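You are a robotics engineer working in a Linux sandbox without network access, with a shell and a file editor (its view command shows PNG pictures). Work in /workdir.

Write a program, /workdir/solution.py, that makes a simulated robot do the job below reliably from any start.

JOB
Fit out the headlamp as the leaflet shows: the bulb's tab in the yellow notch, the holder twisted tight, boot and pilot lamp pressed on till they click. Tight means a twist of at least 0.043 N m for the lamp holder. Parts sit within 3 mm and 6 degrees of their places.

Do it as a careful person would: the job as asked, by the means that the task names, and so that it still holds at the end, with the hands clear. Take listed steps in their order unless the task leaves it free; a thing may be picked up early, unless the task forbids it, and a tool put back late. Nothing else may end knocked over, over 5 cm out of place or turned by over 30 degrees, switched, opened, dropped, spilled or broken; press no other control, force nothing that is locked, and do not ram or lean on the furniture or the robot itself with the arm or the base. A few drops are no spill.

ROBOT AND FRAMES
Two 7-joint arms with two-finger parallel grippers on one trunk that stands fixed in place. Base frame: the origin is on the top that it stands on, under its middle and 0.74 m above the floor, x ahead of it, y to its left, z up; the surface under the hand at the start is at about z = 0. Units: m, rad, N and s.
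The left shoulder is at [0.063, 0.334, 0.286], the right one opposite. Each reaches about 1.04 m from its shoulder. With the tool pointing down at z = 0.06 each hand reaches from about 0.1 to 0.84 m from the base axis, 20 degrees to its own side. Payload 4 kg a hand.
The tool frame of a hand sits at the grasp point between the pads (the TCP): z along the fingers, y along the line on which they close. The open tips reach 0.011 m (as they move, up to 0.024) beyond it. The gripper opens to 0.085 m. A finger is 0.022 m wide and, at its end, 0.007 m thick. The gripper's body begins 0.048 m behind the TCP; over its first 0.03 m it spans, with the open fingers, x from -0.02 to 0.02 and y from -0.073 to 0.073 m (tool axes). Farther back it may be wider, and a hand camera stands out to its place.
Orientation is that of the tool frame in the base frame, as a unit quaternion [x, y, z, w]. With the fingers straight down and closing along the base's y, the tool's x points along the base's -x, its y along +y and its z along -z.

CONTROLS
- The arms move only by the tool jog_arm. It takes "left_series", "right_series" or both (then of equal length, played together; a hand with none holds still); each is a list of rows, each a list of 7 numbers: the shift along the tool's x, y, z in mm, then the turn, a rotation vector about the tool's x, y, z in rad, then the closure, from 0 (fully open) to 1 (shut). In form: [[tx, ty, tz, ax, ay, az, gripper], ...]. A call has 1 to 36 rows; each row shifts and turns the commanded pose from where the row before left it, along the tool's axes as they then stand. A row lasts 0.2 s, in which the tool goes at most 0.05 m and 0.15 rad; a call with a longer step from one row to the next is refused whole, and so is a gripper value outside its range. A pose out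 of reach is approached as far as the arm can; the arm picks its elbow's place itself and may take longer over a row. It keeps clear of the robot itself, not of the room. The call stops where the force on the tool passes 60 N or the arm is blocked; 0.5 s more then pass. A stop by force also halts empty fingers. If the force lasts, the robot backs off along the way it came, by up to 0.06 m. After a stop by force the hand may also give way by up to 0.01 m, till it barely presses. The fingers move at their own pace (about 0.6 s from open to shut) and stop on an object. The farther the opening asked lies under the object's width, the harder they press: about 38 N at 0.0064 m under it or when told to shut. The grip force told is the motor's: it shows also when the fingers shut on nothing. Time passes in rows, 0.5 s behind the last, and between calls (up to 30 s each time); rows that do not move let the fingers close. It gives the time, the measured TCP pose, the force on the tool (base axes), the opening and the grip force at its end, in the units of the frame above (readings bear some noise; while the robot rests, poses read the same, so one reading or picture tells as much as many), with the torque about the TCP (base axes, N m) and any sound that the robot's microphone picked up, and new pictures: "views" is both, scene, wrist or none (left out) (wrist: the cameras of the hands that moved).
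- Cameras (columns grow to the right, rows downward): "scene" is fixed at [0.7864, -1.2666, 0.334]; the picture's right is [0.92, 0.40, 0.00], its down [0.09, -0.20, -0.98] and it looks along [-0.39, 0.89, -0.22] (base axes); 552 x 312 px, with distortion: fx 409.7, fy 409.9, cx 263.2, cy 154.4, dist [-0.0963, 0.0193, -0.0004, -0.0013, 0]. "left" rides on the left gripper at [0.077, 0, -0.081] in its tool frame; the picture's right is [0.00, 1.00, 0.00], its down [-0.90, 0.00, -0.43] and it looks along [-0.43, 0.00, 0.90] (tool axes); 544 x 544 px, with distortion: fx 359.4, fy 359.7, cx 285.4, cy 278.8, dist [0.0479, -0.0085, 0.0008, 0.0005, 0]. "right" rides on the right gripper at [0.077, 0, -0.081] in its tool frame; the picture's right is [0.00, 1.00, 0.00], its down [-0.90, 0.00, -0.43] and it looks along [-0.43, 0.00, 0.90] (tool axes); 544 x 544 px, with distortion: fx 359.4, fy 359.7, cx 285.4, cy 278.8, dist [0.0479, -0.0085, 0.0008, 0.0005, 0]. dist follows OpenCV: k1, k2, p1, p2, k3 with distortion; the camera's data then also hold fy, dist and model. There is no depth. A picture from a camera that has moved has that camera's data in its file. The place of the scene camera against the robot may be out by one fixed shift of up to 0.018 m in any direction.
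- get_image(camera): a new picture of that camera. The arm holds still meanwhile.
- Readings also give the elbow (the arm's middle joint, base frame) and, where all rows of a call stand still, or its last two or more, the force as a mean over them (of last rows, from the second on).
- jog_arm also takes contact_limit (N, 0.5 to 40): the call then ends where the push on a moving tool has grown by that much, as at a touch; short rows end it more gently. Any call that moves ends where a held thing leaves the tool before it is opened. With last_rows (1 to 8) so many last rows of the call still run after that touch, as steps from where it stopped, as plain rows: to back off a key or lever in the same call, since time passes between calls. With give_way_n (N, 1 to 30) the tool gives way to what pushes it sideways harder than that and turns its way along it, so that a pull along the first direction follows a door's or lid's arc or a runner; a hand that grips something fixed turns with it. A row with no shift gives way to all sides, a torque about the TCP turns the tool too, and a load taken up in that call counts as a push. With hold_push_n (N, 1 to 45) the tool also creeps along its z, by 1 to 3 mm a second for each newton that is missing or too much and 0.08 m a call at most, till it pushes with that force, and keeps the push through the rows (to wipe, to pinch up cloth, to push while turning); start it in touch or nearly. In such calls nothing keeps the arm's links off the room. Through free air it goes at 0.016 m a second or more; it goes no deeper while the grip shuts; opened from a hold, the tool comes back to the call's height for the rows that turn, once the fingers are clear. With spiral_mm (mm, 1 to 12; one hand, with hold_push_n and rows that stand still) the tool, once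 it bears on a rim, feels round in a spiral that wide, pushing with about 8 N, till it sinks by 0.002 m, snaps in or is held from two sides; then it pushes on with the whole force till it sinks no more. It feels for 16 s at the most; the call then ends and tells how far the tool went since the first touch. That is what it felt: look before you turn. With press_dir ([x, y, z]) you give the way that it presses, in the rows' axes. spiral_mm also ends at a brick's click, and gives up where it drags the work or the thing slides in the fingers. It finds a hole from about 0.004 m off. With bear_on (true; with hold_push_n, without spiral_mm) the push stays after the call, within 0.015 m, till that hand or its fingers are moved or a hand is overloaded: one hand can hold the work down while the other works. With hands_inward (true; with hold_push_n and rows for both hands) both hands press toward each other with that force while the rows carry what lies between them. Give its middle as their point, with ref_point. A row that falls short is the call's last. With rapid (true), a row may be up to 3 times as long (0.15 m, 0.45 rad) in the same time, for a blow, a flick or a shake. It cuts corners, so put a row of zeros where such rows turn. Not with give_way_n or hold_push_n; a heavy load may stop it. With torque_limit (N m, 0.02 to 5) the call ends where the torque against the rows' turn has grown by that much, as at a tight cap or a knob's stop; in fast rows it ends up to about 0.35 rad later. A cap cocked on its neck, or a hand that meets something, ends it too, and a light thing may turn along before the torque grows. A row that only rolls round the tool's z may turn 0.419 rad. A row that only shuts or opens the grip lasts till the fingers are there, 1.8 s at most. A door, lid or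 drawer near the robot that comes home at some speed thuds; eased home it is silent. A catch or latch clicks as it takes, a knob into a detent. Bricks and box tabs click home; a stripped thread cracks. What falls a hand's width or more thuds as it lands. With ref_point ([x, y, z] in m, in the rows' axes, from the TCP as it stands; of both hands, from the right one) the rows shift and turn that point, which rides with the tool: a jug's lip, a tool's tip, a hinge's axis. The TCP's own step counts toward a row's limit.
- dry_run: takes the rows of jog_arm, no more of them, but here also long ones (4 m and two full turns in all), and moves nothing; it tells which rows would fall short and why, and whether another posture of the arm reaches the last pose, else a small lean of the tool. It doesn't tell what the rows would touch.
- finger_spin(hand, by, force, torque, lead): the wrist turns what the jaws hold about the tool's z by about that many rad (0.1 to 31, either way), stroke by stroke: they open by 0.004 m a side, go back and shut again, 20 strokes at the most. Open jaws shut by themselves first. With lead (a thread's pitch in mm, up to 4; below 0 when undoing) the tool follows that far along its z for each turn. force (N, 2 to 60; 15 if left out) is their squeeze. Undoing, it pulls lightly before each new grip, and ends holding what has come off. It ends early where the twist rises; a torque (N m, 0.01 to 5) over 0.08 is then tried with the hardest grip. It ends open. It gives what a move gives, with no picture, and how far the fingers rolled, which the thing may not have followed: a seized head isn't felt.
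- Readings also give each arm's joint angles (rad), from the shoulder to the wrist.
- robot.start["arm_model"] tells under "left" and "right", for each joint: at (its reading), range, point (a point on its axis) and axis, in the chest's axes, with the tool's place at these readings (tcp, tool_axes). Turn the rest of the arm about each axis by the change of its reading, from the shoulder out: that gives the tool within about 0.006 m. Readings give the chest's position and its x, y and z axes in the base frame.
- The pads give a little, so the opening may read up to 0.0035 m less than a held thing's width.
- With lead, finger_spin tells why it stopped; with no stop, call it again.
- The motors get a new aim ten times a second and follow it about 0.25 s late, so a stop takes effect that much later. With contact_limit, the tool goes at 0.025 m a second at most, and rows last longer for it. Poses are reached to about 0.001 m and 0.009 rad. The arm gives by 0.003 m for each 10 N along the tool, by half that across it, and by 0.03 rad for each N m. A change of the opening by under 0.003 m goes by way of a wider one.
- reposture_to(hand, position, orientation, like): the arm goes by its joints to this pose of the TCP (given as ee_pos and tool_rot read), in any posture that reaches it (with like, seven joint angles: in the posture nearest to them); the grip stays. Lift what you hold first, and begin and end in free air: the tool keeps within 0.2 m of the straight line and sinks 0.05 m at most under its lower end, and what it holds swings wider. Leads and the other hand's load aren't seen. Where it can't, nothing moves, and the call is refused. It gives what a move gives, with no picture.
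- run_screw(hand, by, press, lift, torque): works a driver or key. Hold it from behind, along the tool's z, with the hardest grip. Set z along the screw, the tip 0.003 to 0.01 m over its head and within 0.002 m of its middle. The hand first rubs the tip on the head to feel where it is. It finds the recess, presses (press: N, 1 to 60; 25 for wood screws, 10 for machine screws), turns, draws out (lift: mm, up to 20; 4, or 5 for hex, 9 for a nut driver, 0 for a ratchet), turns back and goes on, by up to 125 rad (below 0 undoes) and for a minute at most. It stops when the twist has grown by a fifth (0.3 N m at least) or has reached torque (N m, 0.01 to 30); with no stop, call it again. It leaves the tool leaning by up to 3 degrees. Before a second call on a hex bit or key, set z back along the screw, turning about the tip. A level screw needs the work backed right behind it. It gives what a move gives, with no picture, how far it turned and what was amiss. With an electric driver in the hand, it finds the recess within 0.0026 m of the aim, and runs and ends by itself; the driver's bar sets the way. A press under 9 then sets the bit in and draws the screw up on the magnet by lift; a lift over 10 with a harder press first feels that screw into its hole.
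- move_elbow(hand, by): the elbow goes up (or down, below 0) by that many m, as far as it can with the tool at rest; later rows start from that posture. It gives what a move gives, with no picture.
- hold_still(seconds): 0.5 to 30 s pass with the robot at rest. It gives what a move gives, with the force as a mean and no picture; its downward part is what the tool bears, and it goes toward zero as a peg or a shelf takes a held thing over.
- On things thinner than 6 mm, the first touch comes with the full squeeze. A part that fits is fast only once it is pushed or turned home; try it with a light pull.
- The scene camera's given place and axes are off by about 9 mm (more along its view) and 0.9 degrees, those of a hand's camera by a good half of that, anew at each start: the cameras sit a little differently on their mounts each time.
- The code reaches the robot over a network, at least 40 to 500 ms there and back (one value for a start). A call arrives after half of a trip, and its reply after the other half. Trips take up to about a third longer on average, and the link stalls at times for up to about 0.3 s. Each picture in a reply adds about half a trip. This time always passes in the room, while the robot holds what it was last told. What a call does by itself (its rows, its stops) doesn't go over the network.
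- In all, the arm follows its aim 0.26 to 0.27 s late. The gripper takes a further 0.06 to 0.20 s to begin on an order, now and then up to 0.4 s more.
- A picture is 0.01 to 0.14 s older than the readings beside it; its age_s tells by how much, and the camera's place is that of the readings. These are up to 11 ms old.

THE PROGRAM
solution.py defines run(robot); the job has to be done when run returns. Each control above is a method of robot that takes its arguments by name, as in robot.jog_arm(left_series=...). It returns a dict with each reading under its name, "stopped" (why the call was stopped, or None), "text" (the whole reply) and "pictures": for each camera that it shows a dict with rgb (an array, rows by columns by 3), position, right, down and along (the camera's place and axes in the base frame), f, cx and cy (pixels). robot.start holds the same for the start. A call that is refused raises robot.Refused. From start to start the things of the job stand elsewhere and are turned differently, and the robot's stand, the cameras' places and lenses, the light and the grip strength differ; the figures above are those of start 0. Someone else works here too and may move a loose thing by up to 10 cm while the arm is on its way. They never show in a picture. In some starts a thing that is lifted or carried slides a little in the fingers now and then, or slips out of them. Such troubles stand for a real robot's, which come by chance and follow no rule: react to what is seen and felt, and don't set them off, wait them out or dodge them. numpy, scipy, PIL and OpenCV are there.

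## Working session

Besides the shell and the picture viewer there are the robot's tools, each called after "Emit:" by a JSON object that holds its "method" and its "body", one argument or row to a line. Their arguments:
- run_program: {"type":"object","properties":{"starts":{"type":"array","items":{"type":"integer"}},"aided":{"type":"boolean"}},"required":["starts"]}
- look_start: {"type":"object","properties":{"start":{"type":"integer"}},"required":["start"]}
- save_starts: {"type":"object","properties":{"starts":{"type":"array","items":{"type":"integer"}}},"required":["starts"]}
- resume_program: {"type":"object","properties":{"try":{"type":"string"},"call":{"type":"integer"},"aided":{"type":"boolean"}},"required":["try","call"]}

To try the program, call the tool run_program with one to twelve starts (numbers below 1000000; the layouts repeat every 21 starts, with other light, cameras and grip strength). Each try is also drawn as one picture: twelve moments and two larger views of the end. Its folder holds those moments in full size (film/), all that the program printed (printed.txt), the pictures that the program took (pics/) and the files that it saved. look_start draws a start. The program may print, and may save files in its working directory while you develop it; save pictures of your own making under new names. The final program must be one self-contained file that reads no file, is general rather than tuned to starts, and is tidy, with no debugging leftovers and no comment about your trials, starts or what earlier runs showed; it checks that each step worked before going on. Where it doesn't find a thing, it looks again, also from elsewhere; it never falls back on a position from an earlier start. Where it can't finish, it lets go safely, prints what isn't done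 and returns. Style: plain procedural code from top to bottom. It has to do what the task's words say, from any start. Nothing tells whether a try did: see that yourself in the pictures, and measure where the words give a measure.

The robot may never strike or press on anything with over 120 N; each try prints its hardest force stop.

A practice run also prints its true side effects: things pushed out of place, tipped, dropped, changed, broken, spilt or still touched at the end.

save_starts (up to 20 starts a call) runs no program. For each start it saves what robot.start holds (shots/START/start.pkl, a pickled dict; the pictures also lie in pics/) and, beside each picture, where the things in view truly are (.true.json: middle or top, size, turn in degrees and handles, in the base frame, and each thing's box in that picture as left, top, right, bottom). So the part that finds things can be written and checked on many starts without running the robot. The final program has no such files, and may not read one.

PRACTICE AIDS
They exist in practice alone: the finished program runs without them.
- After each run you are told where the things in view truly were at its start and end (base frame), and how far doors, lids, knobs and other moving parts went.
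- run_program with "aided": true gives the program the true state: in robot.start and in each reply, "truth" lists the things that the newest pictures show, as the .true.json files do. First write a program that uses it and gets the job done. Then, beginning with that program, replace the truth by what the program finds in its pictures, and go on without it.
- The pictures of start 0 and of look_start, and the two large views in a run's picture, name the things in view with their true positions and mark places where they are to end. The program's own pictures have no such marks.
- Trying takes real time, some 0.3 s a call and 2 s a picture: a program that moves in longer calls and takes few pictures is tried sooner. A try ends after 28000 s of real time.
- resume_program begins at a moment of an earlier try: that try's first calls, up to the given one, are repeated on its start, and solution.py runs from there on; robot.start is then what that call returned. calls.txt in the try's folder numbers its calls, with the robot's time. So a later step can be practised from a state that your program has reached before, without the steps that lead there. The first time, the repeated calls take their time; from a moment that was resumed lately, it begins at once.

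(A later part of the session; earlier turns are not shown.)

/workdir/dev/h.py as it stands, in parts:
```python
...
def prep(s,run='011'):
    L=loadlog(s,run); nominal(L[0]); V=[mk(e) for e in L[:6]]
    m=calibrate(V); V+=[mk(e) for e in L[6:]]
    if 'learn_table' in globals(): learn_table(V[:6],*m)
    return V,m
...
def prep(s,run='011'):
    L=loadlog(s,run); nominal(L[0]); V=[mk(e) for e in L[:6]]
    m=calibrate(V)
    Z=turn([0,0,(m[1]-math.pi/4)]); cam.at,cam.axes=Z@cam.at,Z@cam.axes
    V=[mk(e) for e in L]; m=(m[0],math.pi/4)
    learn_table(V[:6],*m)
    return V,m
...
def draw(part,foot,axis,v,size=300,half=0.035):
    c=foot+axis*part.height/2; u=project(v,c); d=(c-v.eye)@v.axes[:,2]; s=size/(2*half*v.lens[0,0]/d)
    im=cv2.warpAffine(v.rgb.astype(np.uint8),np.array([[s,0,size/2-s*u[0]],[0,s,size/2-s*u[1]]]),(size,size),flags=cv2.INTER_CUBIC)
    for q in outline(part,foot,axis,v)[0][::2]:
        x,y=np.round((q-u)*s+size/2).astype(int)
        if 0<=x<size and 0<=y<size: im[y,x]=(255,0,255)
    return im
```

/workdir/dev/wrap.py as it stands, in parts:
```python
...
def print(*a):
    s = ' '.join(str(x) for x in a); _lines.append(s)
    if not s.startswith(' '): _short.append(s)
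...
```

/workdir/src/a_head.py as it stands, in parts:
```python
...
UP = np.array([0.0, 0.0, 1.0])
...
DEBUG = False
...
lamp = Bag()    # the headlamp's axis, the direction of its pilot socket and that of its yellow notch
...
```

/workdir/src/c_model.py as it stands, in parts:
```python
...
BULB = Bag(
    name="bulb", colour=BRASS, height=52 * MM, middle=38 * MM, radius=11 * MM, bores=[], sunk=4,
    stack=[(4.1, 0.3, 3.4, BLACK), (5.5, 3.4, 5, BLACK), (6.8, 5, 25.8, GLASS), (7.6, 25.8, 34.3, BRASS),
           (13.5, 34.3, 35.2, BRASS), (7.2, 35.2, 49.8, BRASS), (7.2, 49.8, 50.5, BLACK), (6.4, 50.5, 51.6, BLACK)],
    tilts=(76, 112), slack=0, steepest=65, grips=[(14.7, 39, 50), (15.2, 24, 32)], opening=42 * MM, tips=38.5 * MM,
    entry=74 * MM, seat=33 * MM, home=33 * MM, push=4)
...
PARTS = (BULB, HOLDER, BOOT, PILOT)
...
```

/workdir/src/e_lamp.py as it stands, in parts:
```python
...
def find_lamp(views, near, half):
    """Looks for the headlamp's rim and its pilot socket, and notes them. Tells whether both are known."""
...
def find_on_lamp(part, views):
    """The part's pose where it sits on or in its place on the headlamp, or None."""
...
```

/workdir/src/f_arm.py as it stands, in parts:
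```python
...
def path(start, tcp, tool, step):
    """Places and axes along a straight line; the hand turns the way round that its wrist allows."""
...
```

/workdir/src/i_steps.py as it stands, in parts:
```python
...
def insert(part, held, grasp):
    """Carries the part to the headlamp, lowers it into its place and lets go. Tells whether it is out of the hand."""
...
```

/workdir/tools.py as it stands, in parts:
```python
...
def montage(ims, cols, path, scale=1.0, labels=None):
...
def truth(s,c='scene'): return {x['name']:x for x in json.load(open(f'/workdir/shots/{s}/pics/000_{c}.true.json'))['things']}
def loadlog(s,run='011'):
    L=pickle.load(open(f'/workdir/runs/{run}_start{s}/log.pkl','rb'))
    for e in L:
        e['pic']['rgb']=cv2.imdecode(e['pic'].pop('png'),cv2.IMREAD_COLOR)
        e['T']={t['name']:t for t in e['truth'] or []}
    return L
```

View /workdir/runs/013_start23/film.png

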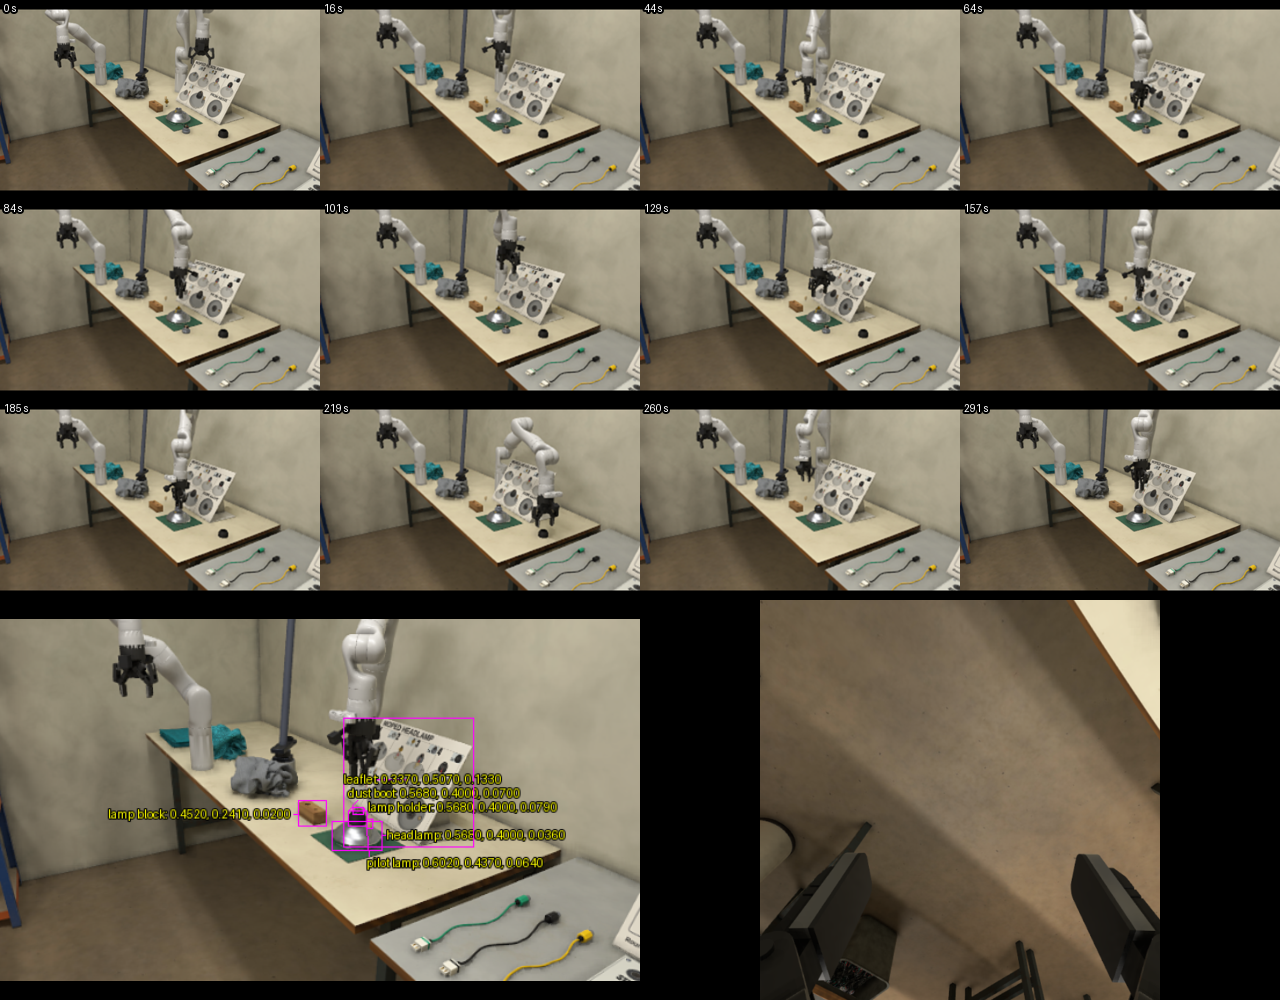

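```bash
cd /workdir; cat > dev/t_leaf.py <<'E'
exec(open('/workdir/dev/h.py').read())
L=loadlog(int(sys.argv[1]),sys.argv[2]); last=None
for k,e in enumerate(L):
    t=e['T'].get(sys.argv[3])
    if t and (t['centre'],t['yaw'])!=last: last=(t['centre'],t['yaw']); print(k,e['name'],e['r']['time_s'],last, t if k==0 else '')
    elif t and len(sys.argv)>4: print(k,end=' ')
E
python dev/t_leaf.py 23 013 leaflet 1; grep -v "^   \|look" runs/013_start23/trace.txt | sed -n '3,12p' | cut -c1-200;  grep -n "leant\|press of" runs/013_start*/trace.txt | cut -c1-60; cat runs/013_start23/trace.txt | sed -n '141,200p' | grep -v "hyp\|sighting\|rim\|socket\|look " | cut -c1-170
```

```text
0 /survey<get_bearings 5.1 ([0.351, 0.547, 0.133], 45.0) {'name': 'leaflet', 'centre': [0.351, 0.547, 0.133], 'size': [0.42, 0.193, 0.265], 'yaw': 45.0, 'tilt': 0, 'foot_top_z': [0.0, 0.265]}
1 2 3 4 5 6 7 8 9 10 11 12 13 14 15 16 17 18 19 20 21 22 23 24 25 26 27 28 29 30 31 32 bulb/look_round<locate_on_lamp 128.6 ([0.337, 0.507, 0.133], 41.0) 
33 34 35 36 37 38 39 40 41 42 43 44 45 46 47 48 49 50 51 52 53 54 55 56 57 58 59 60 61 62 63 64 65 66 67   3.1 rise<survey<get_bearings 1  [394.6 487.3 300.7] yaw 0 lean 0 F [0.2, -0.2, 0.5] Mz -0.01 op 0.0851 j [0.2, 0.2, 0.8, 1.7, -0.1, 1.3, -2.5] 
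  5.1 survey<get_bearings 6  [597.9 441.2 298.5] yaw -42 lean 0 F [0.8, -0.6, -0.4] Mz -0.01 op 0.0851 j [0.1, 0.6, 0.6, 1.1, -0.3, 1.5, -2.0] 
  8.4 survey<get_bearings 8  [524.7 406.  231. ] yaw -94 lean 8 F [0.2, -0.2, 0.5] Mz -0.02 op 0.0851 j [0.2, 0.4, 0.4, 1.6, -0.0, 1.1, -1.3] 
  11.0 survey<get_bearings 8  [530.9 453.  278.7] yaw -146 lean 0 F [-0.1, 0.3, -0.1] Mz 0.03 op 0.0851 j [-0.2, 0.4, 0.2, 1.4, -0.1, 1.3, -0.3] 
  13.5 survey<get_bearings 8  [552.3 363.6 231. ] yaw -198 lean 9 F [-0.4, -0.2, 0.2] Mz -0.03 op 0.0851 j [-0.2, 0.4, -0.1, 1.6, -0.0, 1.0, 0.4] 
  16.1 survey<get_bearings 8  [508.1 383.1 280.7] yaw -250 lean -0 F [0.7, -0.7, -0.4] Mz 0.0 op 0.0851 j [-0.3, 0.4, -0.3, 1.5, 0.1, 1.3, 1.2] 
  18.6 survey<get_bearings 8  [607.  375.7 239.8] yaw 58 lean 8 F [-0.2, -0.4, 0.2] Mz 0.0 op 0.0851 j [-0.4, 0.7, -0.5, 1.1, 0.2, 1.5, 2.1] 
t32 bulb at [396. 296.  -2.] tilt 0 q1.9
 grasp cost 0.1 lean 0->0 lamp
  38.3 travel<pick<fit 15  [396.  296.4 159.9] yaw -250 lean -0 F [0.5, -1.0, -0.1] Mz -0.01 op 0.0415 j [-0.1, 0.3, -0.3, 2.1, 0.1, 0.8, 1.0] 
runs/013_start16/trace.txt:1:  2.3 choose_arm 10  [434.2 123
runs/013_start28/trace.txt:1:  1.7 choose_arm 9  [449.6 107.
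runs/013_start28/trace.txt:3:  3.3 survey<get_bearings 4  [ 
runs/013_start28/trace.txt:5:  6.1 survey<get_bearings 8  [ 
runs/013_start28/trace.txt:7:  8.9 survey<get_bearings 8  [ 
runs/013_start28/trace.txt:9:  11.6 survey<get_bearings 8  [
runs/013_start28/trace.txt:11:  14.4 survey<get_bearings 8  
runs/013_start28/trace.txt:13:  17.3 survey<get_bearings 8  
runs/013_start28/trace.txt:32:  29.5 travel<look_round<locat
runs/013_start28/trace.txt:34:  33.6 travel<look_round<locat
runs/013_start28/trace.txt:48:  37.8 travel<pick<fit 6  [ 20
runs/013_start28/trace.txt:49:  39.0 pick<fit 2  [ 202.1 -45
runs/013_start28/trace.txt:52:  42.1 pick<fit 4 {'contact_li
runs/013_start28/trace.txt:55:  44.0 fingers<pick<fit 1  [ 2
runs/013_start28/trace.txt:56:  45.4 rise<travel<insert 3  [
runs/013_start28/trace.txt:57:  48.5 travel<insert<fit 12  [
runs/013_start28/trace.txt:72:  51.0 line_up<insert<fit 1  [
runs/013_start28/trace.txt:86:  53.4 line_up<insert<fit 1  [
runs/013_start28/trace.txt:100:  56.6 insert<fit 3 {'contact
runs/013_start28/trace.txt:111:  58.9 insert<fit 1 {'contact
runs/013_start28/trace.txt:112:  61.5 push<insert<fit 9 {'ho
runs/013_start28/trace.txt:113:  63.1 fingers<let_go<insert 
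runs/013_start28/trace.txt:114:  64.3 rise<let_go<insert 2  
runs/013_start28/trace.txt:115:  66.1 travel<look_round<loca
runs/013_start28/trace.txt:117:  69.9 travel<look_round<loca
runs/013_start28/trace.txt:130:  73.5 travel<look_round<loca
runs/013_start28/trace.txt:132:  77.3 travel<look_round<loca
runs/013_start28/trace.txt:154:  84.3 travel<pick<fit 10  [ 
runs/013_start28/trace.txt:155:  85.5 pick<fit 2  [ 647.9 -5
runs/013_start28/trace.txt:158:  88.8 pick<fit 4 {'contact_l
runs/013_start28/trace.txt:161:  90.3 pick<fit 1 {'contact_l
runs/013_start28/trace.txt:162:  91.7 fingers<pick<fit 1  [ 
runs/013_start28/trace.txt:163:  93.3 rise<travel<insert 4  
runs/013_start28/trace.txt:164:  95.9 travel<insert<fit 9  [
runs/013_start28/trace.txt:177:  98.7 line_up<insert<fit 2  
runs/013_start28/trace.txt:189:  100.7 line_up<insert<fit 1 
runs/013_start28/trace.txt:201:  103.3 insert<fit 2 {'contac
runs/013_start28/trace.txt:202:  105.9 push<insert<fit 9 {'h
runs/013_start28/trace.txt:203:  107.7 fingers<let_go<insert
runs/013_start28/trace.txt:204:  108.9 rise<let_go<insert 2 
runs/013_start28/trace.txt:205:  110.5 travel<look_round<loc
runs/013_start28/trace.txt:207:  114.2 travel<look_round<loc
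runs/013_start28/trace.txt:219:  120.7 travel<pick<tighten 2
runs/013_start28/trace.txt:220:  121.7 pick<tighten<fit 1  [
runs/013_start28/trace.txt:223:  124.8 pick<tighten<fit 4 {'
runs/013_start28/trace.txt:226:  126.8 fingers<pick<tighten 
runs/013_start28/trace.txt:227:  132.2 tighten<fit 16 {'hold
runs/013_start28/trace.txt:228:  138.1 tighten<fit 20 {'hold
runs/013_start28/trace.txt:229:  139.8 tighten<fit 5 {'hold_
runs/013_start28/trace.txt:230:  141.6 fingers<let_go<tighte
runs/013_start28/trace.txt:231:  142.8 rise<let_go<tighten 2
runs/013_start28/trace.txt:232:  144.4 travel<look_round<loc
runs/013_start28/trace.txt:234:  148.1 travel<look_round<loc
runs/013_start28/trace.txt:247:  151.3 travel<look_round<loc
runs/013_start28/trace.txt:249:  155.6 travel<look_round<loc
runs/013_start28/trace.txt:270:  162.5 travel<pick<fit 9  [ 
runs/013_start28/trace.txt:271:  163.9 pick<fit 3  [ 718.2 -
runs/013_start28/trace.txt:274:  167.0 pick<fit 4 {'contact_
runs/013_start28/trace.txt:277:  168.9 fingers<pick<fit 1  [
runs/013_start28/trace.txt:278:  170.5 rise<travel<insert 4 
runs/013_start28/trace.txt:279:  172.8 travel<insert<fit 7  
runs/013_start28/trace.txt:294:  175.7 line_up<insert<fit 1 
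runs/013_start28/trace.txt:308:  179.3 insert<fit 3 {'contac
runs/013_start28/trace.txt:309:  181.9 push<insert<fit 9 {'h
runs/013_start28/trace.txt:310:  184.1 fingers<let_go<insert
runs/013_start28/trace.txt:311:  185.2 rise<let_go<insert 2 
runs/013_start28/trace.txt:312:  186.8 travel<look_round<loc
runs/013_start28/trace.txt:314:  190.5 travel<look_round<loc
runs/013_start28/trace.txt:326:  194.3 travel<look_round<loc
runs/013_start28/trace.txt:328:  198.1 travel<look_round<loc
runs/013_start28/trace.txt:348:  203.8 travel<pick<fit 7  [ 
runs/013_start28/trace.txt:349:  205.0 pick<fit 2  [ 334.2 -
runs/013_start28/trace.txt:352:  208.1 pick<fit 4 {'contact_
runs/013_start28/trace.txt:355:  209.7 pick<fit 1 {'contact_
runs/013_start28/trace.txt:356:  211.1 fingers<pick<fit 1  [
runs/013_start28/trace.txt:357:  212.5 rise<travel<insert 3 
runs/013_start28/trace.txt:358:  215.0 travel<insert<fit 8  
runs/013_start28/trace.txt:371:  217.7 line_up<insert<fit 2 
runs/013_start28/trace.txt:383:  219.8 insert<fit 1 {'contac
runs/013_start28/trace.txt:384:  222.4 push<insert<fit 9 {'h
runs/013_start28/trace.txt:385:  224.0 fingers<let_go<insert
runs/013_start28/trace.txt:386:  225.3 rise<let_go<insert 2 
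runs/013_start28/trace.txt:387:  227.8 travel<look_round<loc
runs/013_start28/trace.txt:389:  231.6 travel<look_round<loc
runs/013_start28/trace.txt:401:  234.0 rise<put_away 1  [ 47
runs/013_start29/trace.txt:2:  4.0 choose_arm 11  [429.4 131
runs/013_start3/trace.txt:1:  2.0 choose_arm 9  [434.3 126.7
runs/013_start32/trace.txt:1:  2.5 choose_arm 10  [431.2 128
  98.5 rise<survey<locate 4  [567.4 401.9 299.7] yaw -122 lean -0 F [1.2, 0.1, -0.6] Mz 0.0 op 0.0851 j [0.0, 0.5, 0.3, 1.2, -0.1, 1.4, -0.8] 
  101.3 survey<locate<fit 11  [605.4 440.8 299.3] yaw -42 lean 0 F [0.4, 0.0, 0.9] Mz -0.01 op 0.0851 j [0.1, 0.6, 0.6, 1.0, -0.3, 1.5, -2.0] 
  103.8 survey<locate<fit 8  [531.7 405.6 230.1] yaw -94 lean 9 F [-0.5, -1.2, 0.1] Mz -0.05 op 0.0851 j [0.2, 0.5, 0.4, 1.6, -0.1, 1.1, -1.3] 
  106.4 survey<locate<fit 8  [539.  453.6 280.9] yaw -146 lean 0 F [-0.4, 1.0, -0.6] Mz 0.04 op 0.0851 j [-0.1, 0.5, 0.2, 1.3, -0.1, 1.3, -0.3] 
  108.9 survey<locate<fit 8  [560.3 365.7 229.8] yaw -198 lean 9 F [-0.4, -0.3, -0.4] Mz 0.0 op 0.0851 j [-0.1, 0.4, -0.0, 1.6, -0.0, 1.0, 0.4] 
  111.5 survey<locate<fit 8  [515.5 383.  279.5] yaw -250 lean 0 F [0.2, -0.2, -0.5] Mz 0.01 op 0.0851 j [-0.3, 0.4, -0.2, 1.5, 0.1, 1.3, 1.3] 
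  114.0 survey<locate<fit 8  [614.9 377.6 239.9] yaw 58 lean 9 F [-0.4, 0.2, -0.1] Mz 0.0 op 0.0851 j [-0.3, 0.8, -0.4, 1.0, 0.2, 1.5, 2.1] 
   lamp True [568.1 400.4   0. ] 47.4
  121.3 travel<look_round<locate_near 16  [570.6 797.1 161.1] yaw -187 lean 9 F [-0.2, 0.9, 1.2] Mz -0.02 op 0.0851 j [-0.7, 0.9, 0.1, 1.0, -0.1, 1.0, 0.9] 
  125.2 travel<look_round<locate_near 15  [569.9 794.9 161.1] yaw -89 lean 8 F [-1.1, -0.2, -0.1] Mz 0.06 op 0.0851 j [-0.5, 0.9, 0.5, 1.0, -0.5, 1.1, -0.6] 
  128.6 travel<look_round<locate_on_lamp 10  [567.8 400.3 159.3] yaw -122 lean 0 F [-0.2, -1.3, 0.6] Mz 0.01 op 0.0851 j [0.1, 0.6, 0.4, 1.5, -0.2, 1.1, -0.7] 
  132.1 travel<look_round<locate_on_lamp 13  [568.  399.8 159. ] yaw -222 lean 0 F [-0.2, 0.0, -0.5] Mz 0.03 op 0.0851 j [-0.2, 0.6, -0.1, 1.5, 0.1, 1.0, 0.8] 
   lamp True [568.2 401.3   0. ] 45.8
      on lamp 0 [-0.38 -0.02 -0.1 ] [-1.27 -0.16] 0.83 0.52
      on lamp 4 [ 0.42 -0.01  1.99] [-0.22 -0.87] 0.8 0.44
      on lamp 8 [-0.52  0.34  6.56] [0.12 0.24] 0.35 0.43
      on lamp 14 [ 0.18  0.29 13.92] [-0.33  0.61] -0.09 0.33
      tab [-1.67  1.58]
t132 bulb lamp [569. 401.  33.] tilt 1 q1.6
      home? bulb [-0.38 -0.02 -0.1 ] 1.3 False 2
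The bulb is fitted.
  135.2 travel<look_round<locate_near 4  [684.3 459.1 160.1] yaw -218 lean 2 F [-0.4, -0.3, 0.2] Mz -0.03 op 0.056 j [-0.2, 0.9, -0.1, 1.0, 0.1, 1.2, 0.8] 
  139.3 travel<look_round<locate_near 14  [682.9 457.6 159.8] yaw -119 lean 2 F [0.3, 0.0, 0.2] Mz 0.0 op 0.056 j [-0.1, 0.9, 0.3, 1.0, -0.3, 1.2, -0.7] 
      fit lamp holder [692.69 462.96  -1.84] [-0.  0.  1.] 2.04
      red [ 0.47 -0.29  0.07]
t139 lamp h at [693. 463.  -2.] tilt 0 q2.0
      home? lamp holder [124.54  61.66 -60.84] 0.0 False 149
 grasp cost 0.1 lean 0->0 lamp
   grasp lamp holder 0.1 spot None True 0
  144.5 travel<pick<fit 3  [692.  464.  159.3] yaw -100 lean -0 F [-0.3, -1.1, -0.4] Mz -0.01 op 0.056 j [-0.1, 0.9, 0.4, 0.9, -0.3, 1.4, -1.0] 
  145.6 pick<fit 2  [692.  461.9  84.8] yaw -100 lean -0 F [0.5, 0.0, 0.3] Mz -0.01 op 0.056 j [-0.1, 1.0, 0.4, 1.0, -0.3, 1.2, -1.0] 
```

```bash
cd /workdir; for s in 3 29; do echo == $s; grep -B7 "^pick failed" runs/013_start$s/trace.txt | grep -v "grasp \|home\|hyp\|fit b\|sighting" | sed -e "s/'hardest press[^']*'//" -e 's/ Mz .* j / j /' | cut -c1-250; done; python - <<'E'
import sys; sys.path.insert(0,'/workdir')
from tools import *
for s in range(21):
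    T={}
    for c in ('left','right','scene'): T.update(truth(s,c))
    L=T['leaflet']; m=np.array([0.474,-0.5]) if s!=2 else np.array([0.568,0.4]); b=np.array([1,1])/2**.5 if s!=2 else np.array([-1,1])/2**.5; a=np.array([b[1],-b[0]])
    f=lambda t:'(%4.0f %4.0f)'%(1000*(np.array(t['centre'][:2])-m)@a,1000*(np.array(t['centre'][:2])-m)@b)
    print(s,f(L),L['yaw'],*[f(T[n]) if n in T else '(   ?    ?)' for n in ('headlamp bulb','lamp holder','dust boot','pilot lamp','lamp block')])
E
```

```text
== 3
  57.0 travel<pick<fit 17  [ 226.2 -356.9  159.8] yaw -151 lean -30 F [-0.2, 0.0, 0.3] j [-0.2, 0.3, -0.4, 2.2, 0.3, 1.1, 0.1] ['stops so far: 1']
  58.0 pick<fit 2  [ 225.5 -357.9   80.4] yaw -151 lean -30 F [-1.0, 0.0, -0.1] j [-0.1, 0.6, -0.4, 2.3, 0.4, 0.9, -0.1] ['stops so far: 1']
  look 11 bulb/pick<fit TRUE [0.238, -0.35, 0.013] yaw 122.0 tilt 76 foot -0.01
      again [-0.01  0.14] 0.96 0.57
  60.8 pick<fit 4 {'contact_limit': 4} [ 225.9 -356.4   38.1] yaw -151 lean -30 F [0.8, 0.3, -0.7] j [-0.1, 0.7, -0.3, 2.3, 0.5, 0.7, -0.2] ['stops so far: 1']
  look 12 bulb/pick<fit TRUE [0.238, -0.35, 0.013] yaw 122.0 tilt 76 foot -0.01
      again [0.68 0.36] 0.02 0.35
pick failed
--
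  217.7 travel<pick<fit 1  [ 473.9 -722.6  160.1] yaw 80 lean 0 F [1.6, -1.0, -1.2] j [-0.4, 0.8, 0.7, 1.3, -0.5, 1.2, -0.6] ['stops so far: 1']
  218.8 pick<fit 2  [ 473.4 -722.8   84.5] yaw 80 lean 0 F [0.1, -0.3, -0.7] j [-0.4, 0.9, 0.6, 1.4, -0.5, 1.1, -0.6] ['stops so far: 1']
  look 47 lamp holder/pick<fit TRUE [0.433, -0.691, 0.02] yaw -5.0 tilt 0 foot 0.0
      again [-1.03  0.53] -1.11 0.03
pick failed
== 29
  46.6 travel<pick<fit 16  [ 254.1 -349.   160. ] yaw -140 lean -36 F [0.3, 1.0, 0.1] j [-0.1, 0.5, -0.5, 2.1, 0.4, 1.3, 0.0] ['stops so far: 1']
  47.9 pick<fit 2  [ 254.1 -348.8  112.2] yaw -140 lean -36 F [0.7, 0.2, -0.2] j [-0.1, 0.6, -0.5, 2.2, 0.5, 1.1, -0.1] ['stops so far: 1']
  look 8 bulb/pick<fit TRUE [0.253, -0.354, 0.033] yaw 61.0 tilt 3 foot 0.006
      again [-0.68 -1.23] 1.03 0.5
  51.4 pick<fit 4 {'contact_limit': 4} [ 254.9 -351.5   66.2] yaw -140 lean -36 F [0.3, -0.1, 0.2] j [-0.0, 0.7, -0.4, 2.2, 0.5, 1.0, -0.1] ['stops so far: 1']
  look 9 bulb/pick<fit TRUE [0.253, -0.354, 0.033] yaw 61.0 tilt 3 foot 0.006
      again [-1.27 -0.84] 0.91 0.38
pick failed
--
      red [-0.25  0.06  0.62]
t114 lamp h at [ 315. -509.   -3.] tilt 0 q2.3
  119.4 travel<pick<fit 12  [ 316.8 -510.8  159.4] yaw -180 lean -8 F [0.4, -0.7, 0.0] j [-0.9, 0.3, -0.4, 2.0, 0.3, 0.9, 0.3] ['stops so far: 1']
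  120.7 pick<fit 2  [ 318.7 -508.7   79.4] yaw -180 lean -8 F [0.3, 0.0, 0.1] j [-0.8, 0.5, -0.4, 2.1, 0.4, 0.7, 0.1] ['stops so far: 1']
pick failed
--
t444 pilot  at [ 378. -282.   -1.] tilt 0 q2.6
  449.3 travel<pick<fit 8  [ 380.8 -282.2  157.9] yaw -170 lean -8 F [-0.8, 0.3, 0.2] j [0.1, 0.3, -0.0, 2.0, 0.0, 0.9, 0.0] ['stops so far: 1']
  450.6 pick<fit 2  [ 381.7 -284.    88.1] yaw -170 lean -8 F [0.2, 0.1, -0.2] j [0.1, 0.5, -0.0, 2.1, 0.0, 0.7, 0.0] ['stops so far: 1']
pick failed
--
t458 pilot  at [ 378. -281.   -2.] tilt 0 q2.6
  464.1 travel<pick<fit 4  [ 380.4 -282.8  159. ] yaw -200 lean -8 F [0.4, -0.2, -0.9] j [0.1, 0.3, 0.0, 2.0, -0.1, 0.9, -0.4] ['stops so far: 1']
  465.4 pick<fit 2  [ 378.7 -278.5   91.4] yaw -200 lean -8 F [0.5, 1.0, 0.3] j [0.1, 0.5, 0.0, 2.1, -0.1, 0.7, -0.4] ['stops so far: 1']
pick failed
0 ( -95  279) -47.0 (-248   78) ( 243  -28) ( 225   69) ( -79 -133) (-199  -32)
1 ( -16  264) -42.0 (  16 -153) ( 178 -157) (-170   66) ( -70 -129) (-199  -32)
2 ( -49  257) 45.0 (-197   49) ( 133  -44) ( 255   92) (-281   95) (-194  -30)
3 (-106  253) -49.0 (-273  -61) ( 158 -158) ( 184  129) (   2 -183) (-232  -21)
4 ( -69  274) -26.0 (-136   28) ( 170 -127) ( 252  106) (-232   78) (-199  -32)
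5 ( -87  228) -45.0 (  23 -156) ( 163  -71) ( 130 -161) (-285   32) (-199  -32)
6 (-112  271) -31.0 (-157   76) ( 157  -25) (   6 -159) ( 114 -152) (-199  -32)
7 (  -7  280) -46.0 (-226 -161) ( 167   85) ( 247   93) (-232   31) (-199  -32)
8 (  -4  274) -61.0 (-260  -53) (-106 -119) ( 194  -64) (-223   86) (-226 -104)
9 (  74  235) -57.0 (-209   61) ( 103 -167) ( 171  -72) ( -83 -136) (-199  -32)
10 (   4  254) -66.0 (-272  130) (-121 -142) (   7 -167) ( 204  -73) (-199  -32)
11 (-120  272) -49.0 ( -11 -170) ( 168   -8) ( 233   88) (-284  -18) (-199  -32)
12 ( -66  282) -37.0 (-143   17) ( 205    3) (  62 -135) (  86  122) (-199  -32)
13 (  16  274) -50.0 (-189 -114) ( 192  -58) (  92 -154) (-202   62) (-199  -32)
14 ( -37  262) -43.0 (-141   79) ( 223  -23) ( 214   49) (-211 -154) (-199  -32)
15 (  76  281) -54.0 (-200   50) ( -95 -143) ( 197  -23) (-165  -90) (-199  -32)
16 ( -66  274) -48.0 (  89  122) (  89 -170) ( 238  -49) (-199   25) (-172   63)Traceback (most recent call last):
  File "<stdin>", line 6, in <module>
KeyError: 'leaflet'
```

```bash
cd /workdir; cat dev/t_false2.py | head -30; echo; grep -h "again" runs/01[23]_start*/trace.txt | awk '{print $(NF-1),$NF}' | sort -k2 -n | uniq | head -24 | tr '\n' ';'; echo; for f in runs/01[23]_start*/trace.txt; do awk '/look [0-9]+ /{split($3,a,"/"); p=a[1]} /on lamp 0 /{printf "%s:%s/%s ", substr(p,1,4),$(NF-1),$NF}' $f; echo; done
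```

```text
exec(open('/workdir/dev/t_plan.py').read().split("if __name__")[0].replace("lamp.__dict__.clear();","lamp.at=m[0]; lamp.yaw_known=False;"))
ims=[];lab=[]
for s,n,p2 in ((8,'headlamp bulb',HOLDER),(12,'lamp holder',BOOT),(10,'pilot lamp',HOLDER),(12,'headlamp bulb',PILOT)):
    V,T=setup(s)
    vs=[v for v in V if v.name in(n+'/look1',n+'/look2')][:2]; c=np.array(vs[0].T[n]['centre'])
    DEBUG=True; sp=sightings(p2,vs,c,0.16)[:3]; DEBUG=False
    for spot in sp:
        ps=fit_part(p2,vs,spot)
        if ps:
            print(s,p2.name,spot,ps.foot,ps.axis,ps.quality)
            for v in vs: ims.append(draw(p2,ps.foot,ps.axis,v,half=0.07)); lab.append('%d %.2f'%(s,ps.quality))
montage(ims,4,'tmp/a.png',0.9,lab)

-1.11 0.03;0.75 0.34;0.02 0.35;-0.02 0.38;0.91 0.38;1.14 0.4;0.64 0.41;-0.66 0.43;-0.67 0.43;-0.64 0.44;-0.7 0.45;-0.59 0.46;-0.6 0.46;-0.63 0.46;-0.66 0.46;-0.74 0.46;-0.69 0.47;1.03 0.5;0.42 0.53;0.96 0.53;0.38 0.54;0.42 0.54;0.46 0.54;1.42 0.54;
bulb:0.87/0.67 lamp:0.88/0.92 lamp:0.8/0.93 dust:0.69/0.87 pilo:0.98/0.91 
bulb:1.0/0.84 lamp:0.92/0.88 lamp:0.86/0.94 dust:0.71/0.79 

bulb:0.98/0.82 bulb:1.01/0.79 lamp:0.91/0.94 lamp:0.83/0.96 dust:0.7/0.84 pilo:1.11/0.94 
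bulb:0.84/0.44 bulb:0.96/0.48 bulb:0.83/0.52 lamp:0.77/0.83 lamp:0.79/0.82 dust:0.71/0.81 pilo:1.06/0.83 
bulb:1.0/0.72 lamp:0.91/0.93 lamp:0.85/0.96 dust:0.73/0.87 pilo:1.01/0.78 
bulb:1.01/0.55 lamp:0.89/0.93 lamp:0.84/0.94 dust:0.73/0.85 pilo:1.05/0.83 
bulb:0.79/0.61 bulb:0.97/0.72 lamp:0.88/0.88 lamp:0.83/0.88 dust:0.7/0.83 pilo:1.03/0.92 
bulb:0.96/0.68 lamp:0.9/0.95 lamp:0.84/0.92 dust:0.72/0.83 pilo:1.0/0.88 
```

```bash
cd /workdir; cat > dev/t_onlamp.py <<'E'
exec(open('/workdir/dev/h.py').read())
def scores(part,views):
    out=[]; global DEBUG,print
    p=print; DEBUG=True; print=lambda *a: out.append((a[-2],a[-1])) if 'on lamp' in a[0] else None
    find_on_lamp(part,views); print=p; DEBUG=False
    return '%.2f/%.2f'%max(out,key=lambda o:o[0]+1.5*o[1])
ims=[]
for s in (23,3,29,28,32,16):
    V,m=prep(s,'013'); lamp.at=m[0]; lamp.yaw_known=False; find_lamp(V[:6],m[0],0.12)
    row=[]
    for k,part in enumerate(PARTS):
        vs=[v for v in V if v.name.startswith(part.name+'/look_round<locate_on_lamp')][:2]
        row.append('%s on: '%part.name[:4]+scores(part,vs)+(' next '+scores(PARTS[k+1],vs) if k<3 else ''))
        if k==0 and s in(23,3,16): ims+=[draw(Bag(**{**vars(part),'stack':part.stack[4:]}),lamp.at+UP*0.0325,UP,v) for v in vs]
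    print(s,'empty',scores(BULB,V[1:6:2]),*row,sep=' | ')
montage(ims,6,'tmp/v.png',0.75)
E
python dev/t_onlamp.py
```

```text
23 | empty | -0.97/0.60 | bulb on: 0.88/0.43 next -0.29/0.33 | lamp on: 0.76/0.83 next -0.61/0.34 | dust on: 0.70/0.82 next -1.23/0.39 | pilo on: 1.04/0.82
3 | empty | -0.94/0.67 | bulb on: 0.96/0.67 next -0.24/0.35 | lamp on: 0.89/0.88 next -0.43/0.51 | dust on: 0.69/0.82 next -1.25/0.53 | pilo on: 0.98/0.92
29 | empty | -0.90/0.58 | bulb on: 1.02/0.51 next -0.17/0.36 | lamp on: 0.90/0.94 next -0.47/0.37 | dust on: 0.73/0.78 next -1.31/0.48 | pilo on: 1.06/0.84
28 | empty | -0.89/0.66 | bulb on: 0.99/0.72 next -0.12/0.36 | lamp on: 0.92/0.93 next -0.44/0.52 | dust on: 0.73/0.86 next -1.21/0.49 | pilo on: 1.01/0.78
32 | empty | -0.95/0.69 | bulb on: 1.00/0.60 next -0.17/0.34 | lamp on: 0.89/0.95 next -0.42/0.47 | dust on: 0.72/0.83 next -1.27/0.40 | pilo on: 1.00/0.88
16 | empty | -0.89/0.71 | bulb on: 1.00/0.73 next -0.23/0.41 | lamp on: 0.91/0.93 next -0.39/0.50 | dust on: 0.69/0.85 next -1.31/0.52 | pilo on: 1.12/0.90
```

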